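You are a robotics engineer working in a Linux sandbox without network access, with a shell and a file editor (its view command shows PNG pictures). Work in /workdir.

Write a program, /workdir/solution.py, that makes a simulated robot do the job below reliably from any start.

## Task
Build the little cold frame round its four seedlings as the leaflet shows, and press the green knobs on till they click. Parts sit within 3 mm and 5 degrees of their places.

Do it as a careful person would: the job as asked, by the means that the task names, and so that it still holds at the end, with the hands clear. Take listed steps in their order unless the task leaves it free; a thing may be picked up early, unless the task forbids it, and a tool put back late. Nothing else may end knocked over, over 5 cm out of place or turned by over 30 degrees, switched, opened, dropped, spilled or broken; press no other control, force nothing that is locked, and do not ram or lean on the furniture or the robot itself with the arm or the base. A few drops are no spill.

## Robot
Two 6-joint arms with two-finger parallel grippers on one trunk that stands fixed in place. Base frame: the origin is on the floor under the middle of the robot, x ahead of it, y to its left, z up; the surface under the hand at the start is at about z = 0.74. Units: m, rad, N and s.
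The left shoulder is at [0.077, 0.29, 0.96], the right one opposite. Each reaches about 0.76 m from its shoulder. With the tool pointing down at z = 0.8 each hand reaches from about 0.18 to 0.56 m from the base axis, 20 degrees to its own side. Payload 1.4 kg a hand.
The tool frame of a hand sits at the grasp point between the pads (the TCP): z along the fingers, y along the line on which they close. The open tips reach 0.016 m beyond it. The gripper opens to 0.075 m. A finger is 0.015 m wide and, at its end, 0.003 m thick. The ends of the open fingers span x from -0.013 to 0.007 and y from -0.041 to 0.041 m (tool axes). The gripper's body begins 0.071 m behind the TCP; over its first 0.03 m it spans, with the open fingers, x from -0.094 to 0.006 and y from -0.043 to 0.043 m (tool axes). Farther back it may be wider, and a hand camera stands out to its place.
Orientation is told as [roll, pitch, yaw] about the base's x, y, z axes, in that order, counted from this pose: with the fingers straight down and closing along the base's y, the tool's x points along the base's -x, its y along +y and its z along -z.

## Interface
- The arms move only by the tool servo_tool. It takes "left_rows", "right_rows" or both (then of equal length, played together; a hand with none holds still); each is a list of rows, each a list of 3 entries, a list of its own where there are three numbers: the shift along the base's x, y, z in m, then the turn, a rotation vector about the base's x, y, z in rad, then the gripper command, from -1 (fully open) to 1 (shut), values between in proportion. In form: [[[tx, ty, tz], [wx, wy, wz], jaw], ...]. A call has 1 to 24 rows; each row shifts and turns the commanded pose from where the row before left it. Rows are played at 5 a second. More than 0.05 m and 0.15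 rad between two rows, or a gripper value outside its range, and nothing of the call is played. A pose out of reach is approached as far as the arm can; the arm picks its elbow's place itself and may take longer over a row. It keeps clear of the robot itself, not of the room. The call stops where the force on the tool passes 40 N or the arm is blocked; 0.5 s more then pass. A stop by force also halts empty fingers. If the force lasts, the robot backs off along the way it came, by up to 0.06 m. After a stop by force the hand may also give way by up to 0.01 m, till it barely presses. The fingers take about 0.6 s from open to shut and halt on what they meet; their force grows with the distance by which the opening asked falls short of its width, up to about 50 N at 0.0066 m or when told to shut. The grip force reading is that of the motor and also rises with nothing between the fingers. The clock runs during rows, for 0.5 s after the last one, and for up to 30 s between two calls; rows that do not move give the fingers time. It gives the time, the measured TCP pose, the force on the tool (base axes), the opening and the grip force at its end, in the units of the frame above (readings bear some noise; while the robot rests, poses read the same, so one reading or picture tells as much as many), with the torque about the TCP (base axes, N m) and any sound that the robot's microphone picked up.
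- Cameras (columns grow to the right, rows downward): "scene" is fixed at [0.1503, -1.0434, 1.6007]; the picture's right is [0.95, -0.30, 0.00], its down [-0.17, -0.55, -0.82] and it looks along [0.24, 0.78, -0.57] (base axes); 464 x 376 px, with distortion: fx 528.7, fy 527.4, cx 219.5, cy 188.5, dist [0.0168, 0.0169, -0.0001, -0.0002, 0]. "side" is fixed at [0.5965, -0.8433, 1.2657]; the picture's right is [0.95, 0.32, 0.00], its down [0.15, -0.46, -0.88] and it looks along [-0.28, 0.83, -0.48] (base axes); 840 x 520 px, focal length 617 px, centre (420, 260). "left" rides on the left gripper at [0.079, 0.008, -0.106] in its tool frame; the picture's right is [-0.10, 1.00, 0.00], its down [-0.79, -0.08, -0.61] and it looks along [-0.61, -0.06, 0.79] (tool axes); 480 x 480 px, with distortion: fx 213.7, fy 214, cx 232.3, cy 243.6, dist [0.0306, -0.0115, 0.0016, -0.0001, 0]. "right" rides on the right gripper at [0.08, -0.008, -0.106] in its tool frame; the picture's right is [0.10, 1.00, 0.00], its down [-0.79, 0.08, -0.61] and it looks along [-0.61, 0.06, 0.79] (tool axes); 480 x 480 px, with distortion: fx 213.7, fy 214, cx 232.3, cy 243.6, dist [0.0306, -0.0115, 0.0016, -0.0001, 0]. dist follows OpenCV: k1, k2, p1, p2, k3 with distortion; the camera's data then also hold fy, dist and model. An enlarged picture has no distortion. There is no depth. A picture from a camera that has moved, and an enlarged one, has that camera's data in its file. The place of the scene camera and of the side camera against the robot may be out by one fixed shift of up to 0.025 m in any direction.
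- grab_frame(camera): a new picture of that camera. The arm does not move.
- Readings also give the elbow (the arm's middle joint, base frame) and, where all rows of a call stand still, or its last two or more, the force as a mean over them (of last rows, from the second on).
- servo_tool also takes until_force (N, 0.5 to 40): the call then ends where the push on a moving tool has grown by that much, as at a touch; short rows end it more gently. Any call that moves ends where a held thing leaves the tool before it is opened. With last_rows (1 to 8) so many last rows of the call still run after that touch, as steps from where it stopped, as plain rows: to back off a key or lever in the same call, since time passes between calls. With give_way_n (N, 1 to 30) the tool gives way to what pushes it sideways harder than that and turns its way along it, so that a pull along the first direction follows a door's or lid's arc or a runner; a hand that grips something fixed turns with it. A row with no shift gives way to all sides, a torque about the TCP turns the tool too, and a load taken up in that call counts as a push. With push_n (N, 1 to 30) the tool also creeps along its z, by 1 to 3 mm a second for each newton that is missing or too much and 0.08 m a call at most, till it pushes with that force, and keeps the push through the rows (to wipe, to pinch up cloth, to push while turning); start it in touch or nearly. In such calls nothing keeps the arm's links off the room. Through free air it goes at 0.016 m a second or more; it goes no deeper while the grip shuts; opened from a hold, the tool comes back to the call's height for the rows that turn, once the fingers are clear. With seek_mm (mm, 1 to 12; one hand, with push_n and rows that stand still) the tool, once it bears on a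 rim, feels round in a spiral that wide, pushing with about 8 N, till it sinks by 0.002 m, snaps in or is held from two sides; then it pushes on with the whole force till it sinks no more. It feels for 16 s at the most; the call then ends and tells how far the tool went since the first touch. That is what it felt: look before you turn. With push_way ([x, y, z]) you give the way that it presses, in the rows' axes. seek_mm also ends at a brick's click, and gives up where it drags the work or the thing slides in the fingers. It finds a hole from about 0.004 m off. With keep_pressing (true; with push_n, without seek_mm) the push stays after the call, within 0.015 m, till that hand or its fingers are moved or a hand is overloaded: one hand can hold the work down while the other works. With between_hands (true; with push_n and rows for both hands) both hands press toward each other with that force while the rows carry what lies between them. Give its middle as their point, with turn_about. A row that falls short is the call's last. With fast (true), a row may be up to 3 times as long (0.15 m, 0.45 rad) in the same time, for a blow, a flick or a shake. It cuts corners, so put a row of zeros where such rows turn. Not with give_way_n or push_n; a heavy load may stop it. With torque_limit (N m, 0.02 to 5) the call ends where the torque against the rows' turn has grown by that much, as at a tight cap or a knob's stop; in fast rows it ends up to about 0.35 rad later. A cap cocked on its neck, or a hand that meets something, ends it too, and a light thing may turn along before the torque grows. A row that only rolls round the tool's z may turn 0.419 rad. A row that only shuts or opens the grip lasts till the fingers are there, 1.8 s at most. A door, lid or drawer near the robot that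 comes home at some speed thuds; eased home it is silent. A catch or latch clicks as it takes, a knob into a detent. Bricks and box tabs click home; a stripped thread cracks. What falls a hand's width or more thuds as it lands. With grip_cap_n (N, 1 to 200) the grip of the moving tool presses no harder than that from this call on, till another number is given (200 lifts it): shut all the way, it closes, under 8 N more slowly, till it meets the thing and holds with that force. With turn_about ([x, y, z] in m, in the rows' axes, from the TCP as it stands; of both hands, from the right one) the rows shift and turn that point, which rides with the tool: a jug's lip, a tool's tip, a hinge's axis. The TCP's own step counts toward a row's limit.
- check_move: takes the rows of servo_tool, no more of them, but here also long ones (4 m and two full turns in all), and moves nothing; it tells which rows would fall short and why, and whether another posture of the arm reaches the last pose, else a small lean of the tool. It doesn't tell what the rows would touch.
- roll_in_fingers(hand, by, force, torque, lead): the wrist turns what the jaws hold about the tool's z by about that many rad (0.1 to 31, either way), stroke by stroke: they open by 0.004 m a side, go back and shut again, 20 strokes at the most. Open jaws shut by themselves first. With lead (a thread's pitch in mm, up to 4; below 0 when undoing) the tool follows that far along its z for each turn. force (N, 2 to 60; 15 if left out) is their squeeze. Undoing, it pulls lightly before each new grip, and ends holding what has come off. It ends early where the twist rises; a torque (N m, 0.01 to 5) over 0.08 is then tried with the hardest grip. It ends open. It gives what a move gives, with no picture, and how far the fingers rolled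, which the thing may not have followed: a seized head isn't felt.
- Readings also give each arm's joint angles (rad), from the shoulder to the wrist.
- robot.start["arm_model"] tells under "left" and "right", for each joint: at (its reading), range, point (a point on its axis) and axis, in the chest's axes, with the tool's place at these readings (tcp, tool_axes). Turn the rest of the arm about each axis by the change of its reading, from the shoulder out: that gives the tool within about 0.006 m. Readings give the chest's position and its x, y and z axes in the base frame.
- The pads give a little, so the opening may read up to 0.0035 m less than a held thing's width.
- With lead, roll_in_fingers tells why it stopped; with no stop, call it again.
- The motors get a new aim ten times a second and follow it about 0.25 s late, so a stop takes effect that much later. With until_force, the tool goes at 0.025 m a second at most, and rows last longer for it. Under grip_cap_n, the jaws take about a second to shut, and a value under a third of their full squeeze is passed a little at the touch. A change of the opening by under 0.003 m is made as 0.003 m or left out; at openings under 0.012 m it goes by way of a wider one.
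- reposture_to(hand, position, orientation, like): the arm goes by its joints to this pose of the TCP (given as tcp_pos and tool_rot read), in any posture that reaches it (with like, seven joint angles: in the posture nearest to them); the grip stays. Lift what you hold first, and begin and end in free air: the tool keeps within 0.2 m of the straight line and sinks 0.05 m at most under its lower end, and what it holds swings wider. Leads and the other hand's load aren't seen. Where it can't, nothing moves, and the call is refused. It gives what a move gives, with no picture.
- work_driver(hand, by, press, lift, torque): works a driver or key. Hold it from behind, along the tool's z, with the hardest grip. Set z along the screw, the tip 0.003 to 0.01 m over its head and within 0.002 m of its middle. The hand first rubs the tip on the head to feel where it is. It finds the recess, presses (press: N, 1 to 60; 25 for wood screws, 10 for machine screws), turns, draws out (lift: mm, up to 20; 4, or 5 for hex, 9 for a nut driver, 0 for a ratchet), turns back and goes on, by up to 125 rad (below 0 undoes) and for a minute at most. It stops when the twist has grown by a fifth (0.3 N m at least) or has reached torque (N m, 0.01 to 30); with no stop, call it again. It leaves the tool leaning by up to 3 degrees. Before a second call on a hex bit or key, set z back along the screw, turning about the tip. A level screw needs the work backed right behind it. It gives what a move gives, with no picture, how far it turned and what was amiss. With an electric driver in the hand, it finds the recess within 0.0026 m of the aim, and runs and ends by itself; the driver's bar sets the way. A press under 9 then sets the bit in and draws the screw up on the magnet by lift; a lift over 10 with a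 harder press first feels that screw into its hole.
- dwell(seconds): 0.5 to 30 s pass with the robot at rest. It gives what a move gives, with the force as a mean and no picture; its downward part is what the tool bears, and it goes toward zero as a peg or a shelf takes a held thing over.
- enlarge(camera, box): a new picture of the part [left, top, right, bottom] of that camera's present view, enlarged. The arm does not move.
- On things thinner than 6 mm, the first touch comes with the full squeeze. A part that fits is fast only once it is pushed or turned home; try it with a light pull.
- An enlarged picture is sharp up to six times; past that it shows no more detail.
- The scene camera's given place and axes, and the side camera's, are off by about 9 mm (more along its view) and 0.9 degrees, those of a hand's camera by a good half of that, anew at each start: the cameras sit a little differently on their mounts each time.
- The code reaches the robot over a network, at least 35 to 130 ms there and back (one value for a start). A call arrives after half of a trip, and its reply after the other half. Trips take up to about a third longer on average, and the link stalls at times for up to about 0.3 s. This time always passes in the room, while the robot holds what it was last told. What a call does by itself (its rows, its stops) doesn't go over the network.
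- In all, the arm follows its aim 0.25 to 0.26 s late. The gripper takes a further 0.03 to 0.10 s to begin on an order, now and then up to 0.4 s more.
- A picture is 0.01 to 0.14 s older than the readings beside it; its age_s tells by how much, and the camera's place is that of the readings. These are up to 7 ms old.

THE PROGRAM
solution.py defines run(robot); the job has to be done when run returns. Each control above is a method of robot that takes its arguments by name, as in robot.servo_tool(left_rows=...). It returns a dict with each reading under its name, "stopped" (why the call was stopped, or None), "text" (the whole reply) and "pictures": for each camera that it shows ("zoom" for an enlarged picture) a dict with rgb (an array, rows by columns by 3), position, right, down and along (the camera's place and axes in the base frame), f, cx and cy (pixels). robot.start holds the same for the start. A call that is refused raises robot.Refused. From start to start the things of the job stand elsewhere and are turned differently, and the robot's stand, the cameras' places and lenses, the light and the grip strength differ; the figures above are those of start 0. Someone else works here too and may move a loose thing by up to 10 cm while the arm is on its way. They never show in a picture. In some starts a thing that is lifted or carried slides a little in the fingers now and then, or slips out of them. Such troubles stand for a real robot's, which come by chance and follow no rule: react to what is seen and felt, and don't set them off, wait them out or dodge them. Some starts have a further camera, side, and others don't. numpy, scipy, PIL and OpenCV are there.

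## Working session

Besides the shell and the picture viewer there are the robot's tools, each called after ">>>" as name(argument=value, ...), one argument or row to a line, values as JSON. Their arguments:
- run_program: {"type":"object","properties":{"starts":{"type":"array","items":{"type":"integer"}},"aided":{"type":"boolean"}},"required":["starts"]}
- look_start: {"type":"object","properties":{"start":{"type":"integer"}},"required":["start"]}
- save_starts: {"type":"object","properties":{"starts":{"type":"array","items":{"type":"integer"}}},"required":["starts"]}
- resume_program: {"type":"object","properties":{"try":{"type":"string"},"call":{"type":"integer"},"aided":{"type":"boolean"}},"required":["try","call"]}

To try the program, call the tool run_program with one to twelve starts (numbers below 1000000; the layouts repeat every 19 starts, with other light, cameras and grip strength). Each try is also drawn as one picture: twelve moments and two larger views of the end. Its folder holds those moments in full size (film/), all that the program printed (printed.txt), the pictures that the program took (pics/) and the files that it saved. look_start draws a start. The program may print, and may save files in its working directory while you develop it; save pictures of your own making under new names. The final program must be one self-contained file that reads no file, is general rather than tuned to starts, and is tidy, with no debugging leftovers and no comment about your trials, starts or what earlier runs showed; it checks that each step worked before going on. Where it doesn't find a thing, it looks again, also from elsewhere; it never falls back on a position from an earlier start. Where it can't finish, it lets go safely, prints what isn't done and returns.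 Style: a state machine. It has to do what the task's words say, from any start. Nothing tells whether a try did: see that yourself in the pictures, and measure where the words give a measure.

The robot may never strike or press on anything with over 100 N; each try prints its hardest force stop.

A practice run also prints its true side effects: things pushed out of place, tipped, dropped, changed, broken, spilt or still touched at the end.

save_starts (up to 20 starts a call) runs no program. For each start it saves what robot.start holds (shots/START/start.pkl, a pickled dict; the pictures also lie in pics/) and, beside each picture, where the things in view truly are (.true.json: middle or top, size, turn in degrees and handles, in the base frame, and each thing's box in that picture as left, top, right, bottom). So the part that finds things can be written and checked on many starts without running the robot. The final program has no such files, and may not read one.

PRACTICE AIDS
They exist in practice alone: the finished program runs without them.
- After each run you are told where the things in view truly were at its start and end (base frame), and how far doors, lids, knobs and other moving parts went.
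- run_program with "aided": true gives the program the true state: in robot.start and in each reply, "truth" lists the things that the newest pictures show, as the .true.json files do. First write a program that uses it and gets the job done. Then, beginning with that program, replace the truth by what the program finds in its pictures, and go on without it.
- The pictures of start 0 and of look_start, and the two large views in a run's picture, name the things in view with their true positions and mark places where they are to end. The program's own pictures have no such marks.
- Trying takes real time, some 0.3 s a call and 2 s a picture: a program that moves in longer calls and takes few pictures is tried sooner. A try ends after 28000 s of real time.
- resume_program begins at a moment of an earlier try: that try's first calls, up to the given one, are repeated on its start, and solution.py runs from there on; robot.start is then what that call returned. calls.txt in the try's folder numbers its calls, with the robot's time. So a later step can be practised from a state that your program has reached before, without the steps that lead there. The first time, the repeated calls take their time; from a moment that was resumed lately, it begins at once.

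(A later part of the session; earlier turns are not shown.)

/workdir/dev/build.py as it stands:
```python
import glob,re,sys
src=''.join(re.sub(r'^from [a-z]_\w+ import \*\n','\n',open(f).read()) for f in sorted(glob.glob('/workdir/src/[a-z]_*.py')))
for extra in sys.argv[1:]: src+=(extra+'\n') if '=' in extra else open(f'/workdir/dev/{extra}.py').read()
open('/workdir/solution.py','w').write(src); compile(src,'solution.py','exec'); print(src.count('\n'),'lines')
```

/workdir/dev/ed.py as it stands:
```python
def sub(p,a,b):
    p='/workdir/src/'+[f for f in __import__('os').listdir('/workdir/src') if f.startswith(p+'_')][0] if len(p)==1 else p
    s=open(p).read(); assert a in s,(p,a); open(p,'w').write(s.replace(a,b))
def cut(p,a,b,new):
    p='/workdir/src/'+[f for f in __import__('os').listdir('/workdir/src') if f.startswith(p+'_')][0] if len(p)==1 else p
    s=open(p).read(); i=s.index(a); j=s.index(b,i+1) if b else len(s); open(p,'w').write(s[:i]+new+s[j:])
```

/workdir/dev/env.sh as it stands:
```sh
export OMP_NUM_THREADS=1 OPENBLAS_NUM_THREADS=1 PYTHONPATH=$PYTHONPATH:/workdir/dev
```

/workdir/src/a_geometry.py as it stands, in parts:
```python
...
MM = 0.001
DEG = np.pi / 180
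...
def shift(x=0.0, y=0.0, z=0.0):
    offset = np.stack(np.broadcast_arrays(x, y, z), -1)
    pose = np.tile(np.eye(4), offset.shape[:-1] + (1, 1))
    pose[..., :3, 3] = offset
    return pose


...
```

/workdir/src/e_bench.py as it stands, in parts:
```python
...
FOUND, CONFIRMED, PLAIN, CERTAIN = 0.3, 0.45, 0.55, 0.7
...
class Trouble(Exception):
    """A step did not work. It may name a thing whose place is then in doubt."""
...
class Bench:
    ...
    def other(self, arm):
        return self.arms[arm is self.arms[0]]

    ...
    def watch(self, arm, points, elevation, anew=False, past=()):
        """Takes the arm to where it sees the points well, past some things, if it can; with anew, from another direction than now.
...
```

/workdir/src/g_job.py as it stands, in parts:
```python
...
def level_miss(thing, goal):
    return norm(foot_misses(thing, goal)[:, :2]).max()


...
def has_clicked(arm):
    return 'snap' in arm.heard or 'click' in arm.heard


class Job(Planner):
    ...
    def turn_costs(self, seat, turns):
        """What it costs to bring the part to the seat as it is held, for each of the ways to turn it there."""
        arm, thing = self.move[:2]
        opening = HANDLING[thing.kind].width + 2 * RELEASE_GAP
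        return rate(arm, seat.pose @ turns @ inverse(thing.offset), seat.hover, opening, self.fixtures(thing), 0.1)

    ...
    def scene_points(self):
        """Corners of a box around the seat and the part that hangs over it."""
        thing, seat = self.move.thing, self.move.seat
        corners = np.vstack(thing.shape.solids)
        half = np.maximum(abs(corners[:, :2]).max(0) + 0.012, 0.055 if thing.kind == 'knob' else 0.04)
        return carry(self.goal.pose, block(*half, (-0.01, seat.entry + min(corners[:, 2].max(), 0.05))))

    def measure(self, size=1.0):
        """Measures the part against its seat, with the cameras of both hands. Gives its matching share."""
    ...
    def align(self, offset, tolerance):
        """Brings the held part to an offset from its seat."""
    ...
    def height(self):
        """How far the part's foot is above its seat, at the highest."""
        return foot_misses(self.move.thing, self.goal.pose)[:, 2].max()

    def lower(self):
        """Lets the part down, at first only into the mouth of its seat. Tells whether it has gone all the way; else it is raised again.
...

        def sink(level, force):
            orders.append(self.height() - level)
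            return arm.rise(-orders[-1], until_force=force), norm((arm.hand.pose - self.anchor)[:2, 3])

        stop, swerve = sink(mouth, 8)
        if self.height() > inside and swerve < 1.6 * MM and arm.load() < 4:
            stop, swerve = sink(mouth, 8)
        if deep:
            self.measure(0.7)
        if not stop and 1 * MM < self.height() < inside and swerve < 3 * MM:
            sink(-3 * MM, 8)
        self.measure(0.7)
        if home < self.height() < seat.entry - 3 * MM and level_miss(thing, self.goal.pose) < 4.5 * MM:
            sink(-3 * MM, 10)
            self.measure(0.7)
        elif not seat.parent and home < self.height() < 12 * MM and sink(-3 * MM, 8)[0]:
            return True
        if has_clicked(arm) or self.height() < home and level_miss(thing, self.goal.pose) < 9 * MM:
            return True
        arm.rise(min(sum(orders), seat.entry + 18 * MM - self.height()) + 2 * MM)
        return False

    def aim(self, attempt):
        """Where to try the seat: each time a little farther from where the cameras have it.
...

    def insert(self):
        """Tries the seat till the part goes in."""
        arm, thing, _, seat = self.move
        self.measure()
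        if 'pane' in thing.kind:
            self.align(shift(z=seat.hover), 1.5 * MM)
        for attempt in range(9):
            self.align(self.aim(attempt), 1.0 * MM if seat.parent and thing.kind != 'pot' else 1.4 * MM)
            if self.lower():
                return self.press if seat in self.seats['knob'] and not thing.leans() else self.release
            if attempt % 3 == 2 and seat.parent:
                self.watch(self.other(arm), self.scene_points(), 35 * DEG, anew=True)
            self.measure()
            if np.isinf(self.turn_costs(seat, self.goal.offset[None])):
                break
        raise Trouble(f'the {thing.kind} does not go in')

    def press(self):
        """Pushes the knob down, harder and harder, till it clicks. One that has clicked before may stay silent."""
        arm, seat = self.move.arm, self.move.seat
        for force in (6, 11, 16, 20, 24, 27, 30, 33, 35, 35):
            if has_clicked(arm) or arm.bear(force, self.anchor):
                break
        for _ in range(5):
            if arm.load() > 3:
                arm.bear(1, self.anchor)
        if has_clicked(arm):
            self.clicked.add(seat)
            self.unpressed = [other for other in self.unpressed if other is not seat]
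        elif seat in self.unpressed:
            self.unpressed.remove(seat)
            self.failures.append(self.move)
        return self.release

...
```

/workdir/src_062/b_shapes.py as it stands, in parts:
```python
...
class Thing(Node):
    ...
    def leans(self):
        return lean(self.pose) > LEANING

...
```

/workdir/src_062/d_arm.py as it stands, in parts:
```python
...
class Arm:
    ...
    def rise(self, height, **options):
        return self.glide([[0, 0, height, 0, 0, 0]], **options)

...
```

```bash
cd /workdir/dev; . ./env.sh; python - <<'E'
from ed import *
cut('g','    def insert(self):','    def press(self):','''    def take_stock(self, anew=False):
        """Measures the held part afresh. If it is hard to see, or with anew, the other hand looks from elsewhere."""
        arm, thing, _, seat = self.move
        if anew or self.measure() < CONFIRMED:
            if seat.parent:
                self.watch(self.other(arm), self.scene_points(), 35 * DEG, anew=True)
            if self.measure() < FOUND:
                raise Trouble(f'the {thing.kind} does not lie in the hand as it should')

    def insert(self):
        """Tries the seat till the part goes in."""
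        thing, seat = self.move.thing, self.move.seat
        self.take_stock()
        if 'pane' in thing.kind:
            self.align(shift(z=seat.hover), 1.5 * MM)
        for attempt in range(9):
            self.align(self.aim(attempt), 1.0 * MM if seat.parent and thing.kind != 'pot' else 1.4 * MM)
            if self.lower():
                return self.press if seat in self.seats['knob'] and not thing.leans() else self.release
            self.take_stock(anew=attempt % 3 == 2)
            if np.isinf(self.turn_costs(seat, self.goal.offset[None])):
                break
        raise Trouble(f'the {thing.kind} does not go in')

''')
E
python build.py suffix "RESUME='062_start147:705'" "STOP_AFTER=['long pane']"; rm -rf ../runs/062_start{151,154,157}/{pics,fits,film}
```

```text
2575 lines
```

>>> resume_program(
  try="062_start147",
  call=705,
)

```text
start 147: the program ran to its end; ended at 894 s after 29 calls; force stops 0; side effects: none; picture: runs/063_start147/film.png
truly, at the start (base frame, m): frame base middle [0.446, 0.173, 0.751], turned -88.0 degrees; potted seedling middle [0.678, -0.044, 0.776], turned 73.0 degrees; potted seedling middle [0.602, 0.117, 0.776], turned 134.0 degrees; potted seedling middle [0.297, -0.264, 0.776], turned 179.0 degrees; potted seedling middle [0.466, -0.242, 0.776], turned 81.0 degrees; corner post middle [0.531, 0.007, 0.814], turned 179.0 degrees; corner post middle [0.53, -0.049, 0.814], turned 89.0 degrees; corner post middle [0.529, -0.105, 0.814], turned 179.0 degrees; corner post middle [0.529, -0.161, 0.814], turned 89.0 degrees; short pane middle [0.484, 0.454, 0.791], turned -90.0 degrees; short pane middle [0.524, 0.455, 0.791], turned -90.0 degrees; long pane middle [0.564, 0.455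, 0.791], turned -90.0 degrees; long pane middle [0.604, 0.455, 0.791], turned -90.0 degrees; top frame middle [0.348, 0.449, 0.748], turned -92.0 degrees; frame lid middle [0.386, -0.017, 0.755], turned -100.0 degrees; frame lid middle [0.304, -0.141, 0.755], turned 97.0 degrees
truly, at the end (base frame, m): frame base middle [0.446, 0.173, 0.751], turned -88.0 degrees; potted seedling middle [0.419, 0.131, 0.788], turned 59.0 degrees; potted seedling middle [0.414, 0.214, 0.788], turned -150.0 degrees; potted seedling middle [0.475, 0.216, 0.788], turned -134.0 degrees; potted seedling middle [0.479, 0.132, 0.788], turned -92.0 degrees; corner post middle [0.378, 0.266, 0.814], turned -88.0 degrees; corner post middle [0.515, 0.08, 0.814], turned 92.0 degrees; corner post middle [0.508, 0.271, 0.814], turned -178.0 degrees; corner post middle [0.385, 0.076, 0.814], turned 2.0 degrees; short pane middle [0.45, 0.078, 0.807], turned -178.0 degrees; short pane middle [0.444, 0.268, 0.807], turned -178.0 degrees; long pane middle [0.382, 0.171, 0.807], turned 92.0 degrees; long pane middle [0.512, 0.176, 0.807], turned 92.0 degrees; top frame middle [0.348, 0.449, 0.748], turned -92.0 degrees; frame lid middle [0.386, -0.017, 0.755], turned -100.0 degrees; frame lid middle [0.304, -0.141, 0.755], turned 97.0 degrees
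done {'pot': 4, 'post': 4, 'short pane': 2, 'long pane': 2, 'frame': 0, 'knob': 0, 'lid': 0} cpu 12 mem 149
```

```bash
cd /workdir/dev; . ./env.sh; cut -c1-150 ../runs/063_start147/trace.txt | tail -16; python build.py suffix "RESUME='062_start147:705'" "STOP_AFTER=['long pane']" "Job.aim=lambda s,a,o=Job.aim: o(s,a) @ (s.goal.pose @ shift(y=.002) @ turn('z',(1.5,-1.5)[a]*DEG) @ inverse(s.goal.pose) if a<2 else np.eye(4))"
```

```text
 721  880.1   fit 5 measure long pane [0.55 0.81 0.77 0.51 0.77 0.82] base 0.5/0.1 hand 0.7/0.3 hand 0.3/0.1 long  0.2/0.2
 721  880.1       off [ 0.34  0.89 94.51] [ 0.09  0.03 -0.08] miss 1.0
 722  881.8     l 1 rows {'until_force': 8} at [383.9, 189.3, 937.8] F [0.5, 0.1, 0.1] w 3.0 g 51.6  
 724  881.8   fit 6 measure long pane [0.52 0.73 0.76 0.44 0.78 0.72] base 1.9/0.2 hand 0.6/0.8 hand 0.6/0.4 long  0.6/0.2
 724  881.8       off [ 0.96  0.36 82.06] [-0.08 -0.83  0.21] miss 1.3
 725  886.8     l 3 rows {'until_force': 8} at [382.9, 189.6, 856.0] F [-0.3, 0.3, 0.0] w 3.0 g 52.2 stopped in row 3 (left hand): the force on the to
 727  886.8   fit 7 measure long pane [0.6  0.77 0.78 0.   0.78 0.69] base 1.6/0.0 hand 2.0/0.5 hand 0.6/0.3 long  1.0/0.2
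 727  886.8       off [ 0.69  0.86 -0.22] [ 0.16 -0.43  0.11] miss 1.2
 727  886.8 STATE release
 728  888.7     l 1 rows {} at [383.2, 189.0, 857.0] F [-0.3, -0.2, 0.0] w 9.9 g 0.1  
 729  889.9 STATE verify
 731  889.9   fit 8 measure long pane [0.61 0.79 0.78 0.66 0.79 0.71] base 0.2/0.1 hand 0.6/0.3 hand 0.2/0.0 long  3.0/2.2
 731  889.9       off [-2.94 -0.68  0.25] [-0.59  2.05 -0.41] miss 3.6
 734  893.6   fit 9 measure long pane [0.63 0.81 0.73 0.69 0.75 0.67] base 1.3/0.0 hand 1.8/0.5 hand 1.2/0.1 long  0.2/0.9
 734  893.6       off [-0.05  0.19  0.14] [-0.5   0.38 -0.62] miss 1.0
 734  893.6 STATE choose mem 149
2576 lines
```

>>> resume_program(
  try="062_start147",
  call=705,
)

```text
start 147: the program ran to its end; ended at 927 s after 64 calls; force stops 0; side effects: none; picture: runs/064_start147/film.png
truly, at the start (base frame, m): frame base middle [0.446, 0.173, 0.751], turned -88.0 degrees; potted seedling middle [0.678, -0.044, 0.776], turned 73.0 degrees; potted seedling middle [0.602, 0.117, 0.776], turned 134.0 degrees; potted seedling middle [0.297, -0.264, 0.776], turned 179.0 degrees; potted seedling middle [0.466, -0.242, 0.776], turned 81.0 degrees; corner post middle [0.531, 0.007, 0.814], turned 179.0 degrees; corner post middle [0.53, -0.049, 0.814], turned 89.0 degrees; corner post middle [0.529, -0.105, 0.814], turned 179.0 degrees; corner post middle [0.529, -0.161, 0.814], turned 89.0 degrees; short pane middle [0.484, 0.454, 0.791], turned -90.0 degrees; short pane middle [0.524, 0.455, 0.791], turned -90.0 degrees; long pane middle [0.564, 0.455, 0.791], turned -90.0 degrees; long pane middle [0.604, 0.455, 0.791], turned -90.0 degrees; top frame middle [0.348, 0.449, 0.748], turned -92.0 degrees; frame lid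 middle [0.386, -0.017, 0.755], turned -100.0 degrees; frame lid middle [0.304, -0.141, 0.755], turned 97.0 degrees
truly, at the end (base frame, m): frame base middle [0.446, 0.173, 0.751], turned -88.0 degrees; potted seedling middle [0.419, 0.131, 0.788], turned 59.0 degrees; potted seedling middle [0.414, 0.214, 0.788], turned -150.0 degrees; potted seedling middle [0.475, 0.216, 0.788], turned -134.0 degrees; potted seedling middle [0.479, 0.132, 0.788], turned -92.0 degrees; corner post middle [0.378, 0.266, 0.814], turned -89.0 degrees; corner post middle [0.515, 0.081, 0.814], turned 92.0 degrees; corner post middle [0.508, 0.271, 0.814], turned -178.0 degrees; corner post middle [0.385, 0.075, 0.814], turned 2.0 degrees; short pane middle [0.451, 0.078, 0.807], turned -177.0 degrees; short pane middle [0.444, 0.268, 0.807], turned -178.0 degrees; long pane middle [0.381, 0.17, 0.807], turned 92.0 degrees; long pane middle [0.512, 0.176, 0.807], turned 92.0 degrees; top frame middle [0.348, 0.449, 0.748], turned -92.0 degrees; frame lid middle [0.386, -0.017, 0.755], turned -100.0 degrees; frame lid middle [0.304, -0.141, 0.755], turned 97.0 degrees
done {'pot': 4, 'post': 4, 'short pane': 2, 'long pane': 2, 'frame': 0, 'knob': 0, 'lid': 0} cpu 30 mem 149
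```

```bash
cd /workdir/dev; cut -c1-165 ../runs/064_start147/trace.txt | sed 's/{.until_force.: \([0-9]*\)}/u\1/' | grep -v "u10"
```

```text
 705    0.0 STATE insert
 707    0.0   fit 1 measure long pane [0.51 0.79 0.77 0.55 0.74 0.83] base 0.9/0.1 hand 0.6/0.4 hand 2.1/0.5 long  3.2/0.4
 707    0.0   JUMP 2 measure long pane [0.59 0.79 0.77 0.59 0.74 0.82] 5.7/0.0 [382.93 173.35 884.98] [-0.01  0.    1.  ]
 707    0.0       off [  4.28   5.09 122.98] [-0.03 -0.43  0.27] miss 7.0
 713  874.4   fit 3 measure long pane [0.57 0.79 0.75 0.6  0.73 0.81] base 0.1/0.0 hand 0.3/0.4 hand 0.2/0.0 long  0.5/0.2
 713  874.4       off [  0.95  -0.47 125.09] [ 0.11 -0.26  0.03] miss 1.1
 719  879.5   fit 4 measure long pane [0.54 0.83 0.77 0.55 0.75 0.78] base 0.7/0.1 hand 0.9/0.3 hand 0.6/0.1 long  0.1/0.2
 719  879.5       off [-1.72 -1.41 95.15] [0.03 0.3  1.43] miss 4.2
 725  883.4   fit 5 measure long pane [0.55 0.83 0.78 0.5  0.74 0.79] base 0.2/0.0 hand 0.8/0.4 hand 0.1/0.0 long  0.4/0.4
 725  883.4       off [-0.22  0.26 96.12] [ 0.02 -0.31  1.4 ] miss 2.4
 729  885.9   fit 6 measure long pane [0.55 0.82 0.77 0.49 0.74 0.8 ] base 0.1/0.0 hand 0.7/0.4 hand 0.1/0.0 long  0.2/0.2
 729  885.9       off [-0.99  0.4  95.16] [ 0.03 -0.24  1.49] miss 3.3
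 730  887.6     l 1 rows u8 at [379.9, 189.3, 948.8] F [-1.9, 0.5, 0.0] w 3.0 g 52.3 stopped in row 1 (left hand): the force on the tool changed by a
 731  888.8     l 1 rows u8 at [379.3, 188.5, 946.2] F [-1.2, 0.1, -0.4] w 3.0 g 51.8 stopped in row 1 (left hand): the force on the tool changed by 
 733  888.8   fit 7 measure long pane [0.57 0.78 0.73 0.58 0.73 0.78] base 0.2/0.1 hand 0.6/0.4 hand 0.6/0.1 long  6.6/4.3
 733  888.8       off [-3.31  4.67 89.4 ] [4.08 0.3  1.47] miss 7.1
 735  888.8   fit 8 measure long pane [0.54 0.78 0.73 0.55 0.74 0.76] base 0.1/0.0 hand 0.1/0.0 hand 0.1/0.0 long  0.3/0.3
 735  888.8       off [-3.18  4.56 89.38] [4.06 0.19 1.43] miss 6.9
 738  890.9   fit 9 measure long pane [0.53 0.81 0.82 0.65 0.73 0.77] base 0.6/0.1 hand 0.8/0.3 hand 0.6/0.2 long  0.1/0.2
 738  890.9       off [ -3.42   6.46 103.06] [4.13 0.24 1.65] miss 8.6
 742  900.6   fit 10 measure long pane [0.57 0.81 0.79 0.54 0.77 0.84] base 0.2/0.0 hand 0.4/0.3 hand 0.1/0.0 long  0.5/0.3
 742  900.6       off [-1.05  0.39 96.68] [ 0.07  0.03 -1.58] miss 3.5
 745  902.0   fit 11 measure long pane [0.54 0.81 0.79 0.48 0.75 0.83] base 0.4/0.0 hand 0.8/0.3 hand 0.4/0.0 long  0.1/0.2
 745  902.0       off [-1.94  0.71 94.43] [ 0.1   0.09 -1.63] miss 4.5
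 746  903.8     l 1 rows u8 at [382.0, 187.1, 941.4] F [0.6, 1.9, 4.4] w 3.0 g 52.2  
 748  903.8   fit 12 measure long pane [0.5  0.75 0.36 0.6  0.31 0.83] base 0.6/0.1 hand 1.3/0.5 hand 1.0/0.2 long  3.6/2.3
 748  903.8       off [-0.83 -8.92 87.21] [-4.03 -0.29 -1.45] miss 9.3
 750  903.8   fit 13 measure long pane [0.53 0.81 0.36 0.56 0.31 0.82] base 0.5/0.1 hand 0.6/0.1 hand 0.7/0.2 long  0.2/0.1
 750  903.8       off [-0.87 -9.12 87.16] [-4.05 -0.31 -1.46] miss 9.5
 753  905.9   fit 14 measure long pane [0.52 0.82 0.67 0.63 0.75 0.82] base 0.8/0.1 hand 0.6/0.3 hand 0.4/0.2 long  0.8/0.2
 753  905.9       off [-0.77 -4.57 96.69] [-3.16 -0.28 -1.34] miss 5.4
 759  917.2   fit 15 measure long pane [0.54 0.82 0.77 0.53 0.79 0.81] base 0.3/0.1 hand 0.7/0.4 hand 1.4/0.3 long  1.0/0.2
 759  917.2       off [-0.44  0.38 95.71] [ 0.25  0.17 -0.12] miss 0.7
 760  919.1     l 1 rows u8 at [383.1, 187.3, 938.2] F [0.6, 0.8, 0.3] w 3.0 g 51.4  
 762  919.1   fit 16 measure long pane [0.53 0.8  0.75 0.52 0.81 0.81] base 0.3/0.1 hand 1.1/0.3 hand 0.6/0.2 long  0.5/0.4
 762  919.1       off [ 0.33 -0.27 82.23] [-0.06  0.23 -0.06] miss 0.5
 763  923.9     l 3 rows u8 at [382.4, 188.1, 856.0] F [-0.9, -0.2, -0.2] w 3.0 g 51.9 stopped in row 3 (left hand): the force on the tool changed by
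 765  923.9   fit 17 measure long pane [0.57 0.77 0.79 0.   0.78 0.74] base 1.4/0.0 hand 1.1/0.2 hand 0.4/0.2 long  1.2/0.1
 765  923.9       off [-0.9  -0.5   0.31] [0.07 0.52 0.42] miss 1.6
 765  923.9 STATE release
 766  925.8     l 1 rows {} at [382.3, 186.6, 855.8] F [0.0, 0.1, -1.2] w 9.9 g 0.1  
 767  927.0 STATE verify
 769  927.0   fit 18 measure long pane [0.63 0.8  0.8  0.75 0.79 0.74] base 0.7/0.1 hand 0.7/0.2 hand 0.5/0.1 long  0.8/0.2
 769  927.0       off [-0.69 -0.35  0.04] [-0.15  0.03  0.08] miss 0.9
 769  927.0 STATE choose mem 149
```

```bash
cd /workdir/dev; . ./env.sh; python - <<'E'
from ed import *
cut('g','        if deep:\n','        arm.rise(min(sum(orders)','''        if not (stop or deep) and 1 * MM < self.height() < inside and swerve < 3 * MM:
            sink(-3 * MM, 8)
        self.measure(0.7)
        for force in (8, 10) if deep else [10]:
            if home < self.height() < seat.entry - 3 * MM and level_miss(thing, self.goal.pose) < 4.5 * MM:
                sink(-3 * MM, force)
                self.measure(0.7)
        rests = not seat.parent and home < self.height() < 12 * MM and sink(-3 * MM, 8)[0]
        if rests or has_clicked(arm) or self.height() < home and level_miss(thing, self.goal.pose) < 9 * MM:
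            return True
''')
E
grep -n "def lower" -A32 ../src/g_job.py; rm -rf ../runs/06[234]_start147/{pics,fits,film}; python build.py suffix
```

```text
333:    def lower(self):
334-        """Lets the part down, at first only into the mouth of its seat. Tells whether it has gone all the way; else it is raised again.
335-
336-        A part that is held up makes the soft wrist swerve, but a pane turns between the pads instead, so it is looked at.
337-        A hand that merely trails its command is sent on.
338-        """
339-        arm, thing, _, seat = self.move
340-        self.anchor, orders = arm.hand.pose, []
341-        home, deep = HANDLING[thing.kind].home, seat.entry > 0.05
342-        mouth, inside = max(seat.entry - (11 if deep else 7) * MM, -3 * MM), max(seat.entry - 2.5 * MM, 4.5 * MM)
343-
344-        def sink(level, force):
345-            orders.append(self.height() - level)
346-            return arm.rise(-orders[-1], until_force=force), norm((arm.hand.pose - self.anchor)[:2, 3])
347-
348-        stop, swerve = sink(mouth, 8)
349-        if self.height() > inside and swerve < 1.6 * MM and arm.load() < 4:
350-            stop, swerve = sink(mouth, 8)
351-        if not (stop or deep) and 1 * MM < self.height() < inside and swerve < 3 * MM:
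352-            sink(-3 * MM, 8)
353-        self.measure(0.7)
354-        for force in (8, 10) if deep else [10]:
355-            if home < self.height() < seat.entry - 3 * MM and level_miss(thing, self.goal.pose) < 4.5 * MM:
356-                sink(-3 * MM, force)
357-                self.measure(0.7)
358-        rests = not seat.parent and home < self.height() < 12 * MM and sink(-3 * MM, 8)[0]
359-        if rests or has_clicked(arm) or self.height() < home and level_miss(thing, self.goal.pose) < 9 * MM:
360-            return True
361-        arm.rise(min(sum(orders), seat.entry + 18 * MM - self.height()) + 2 * MM)
362-        return False
363-
364-    def aim(self, attempt):
365-        """Where to try the seat: each time a little farther from where the cameras have it.
2571 lines
```

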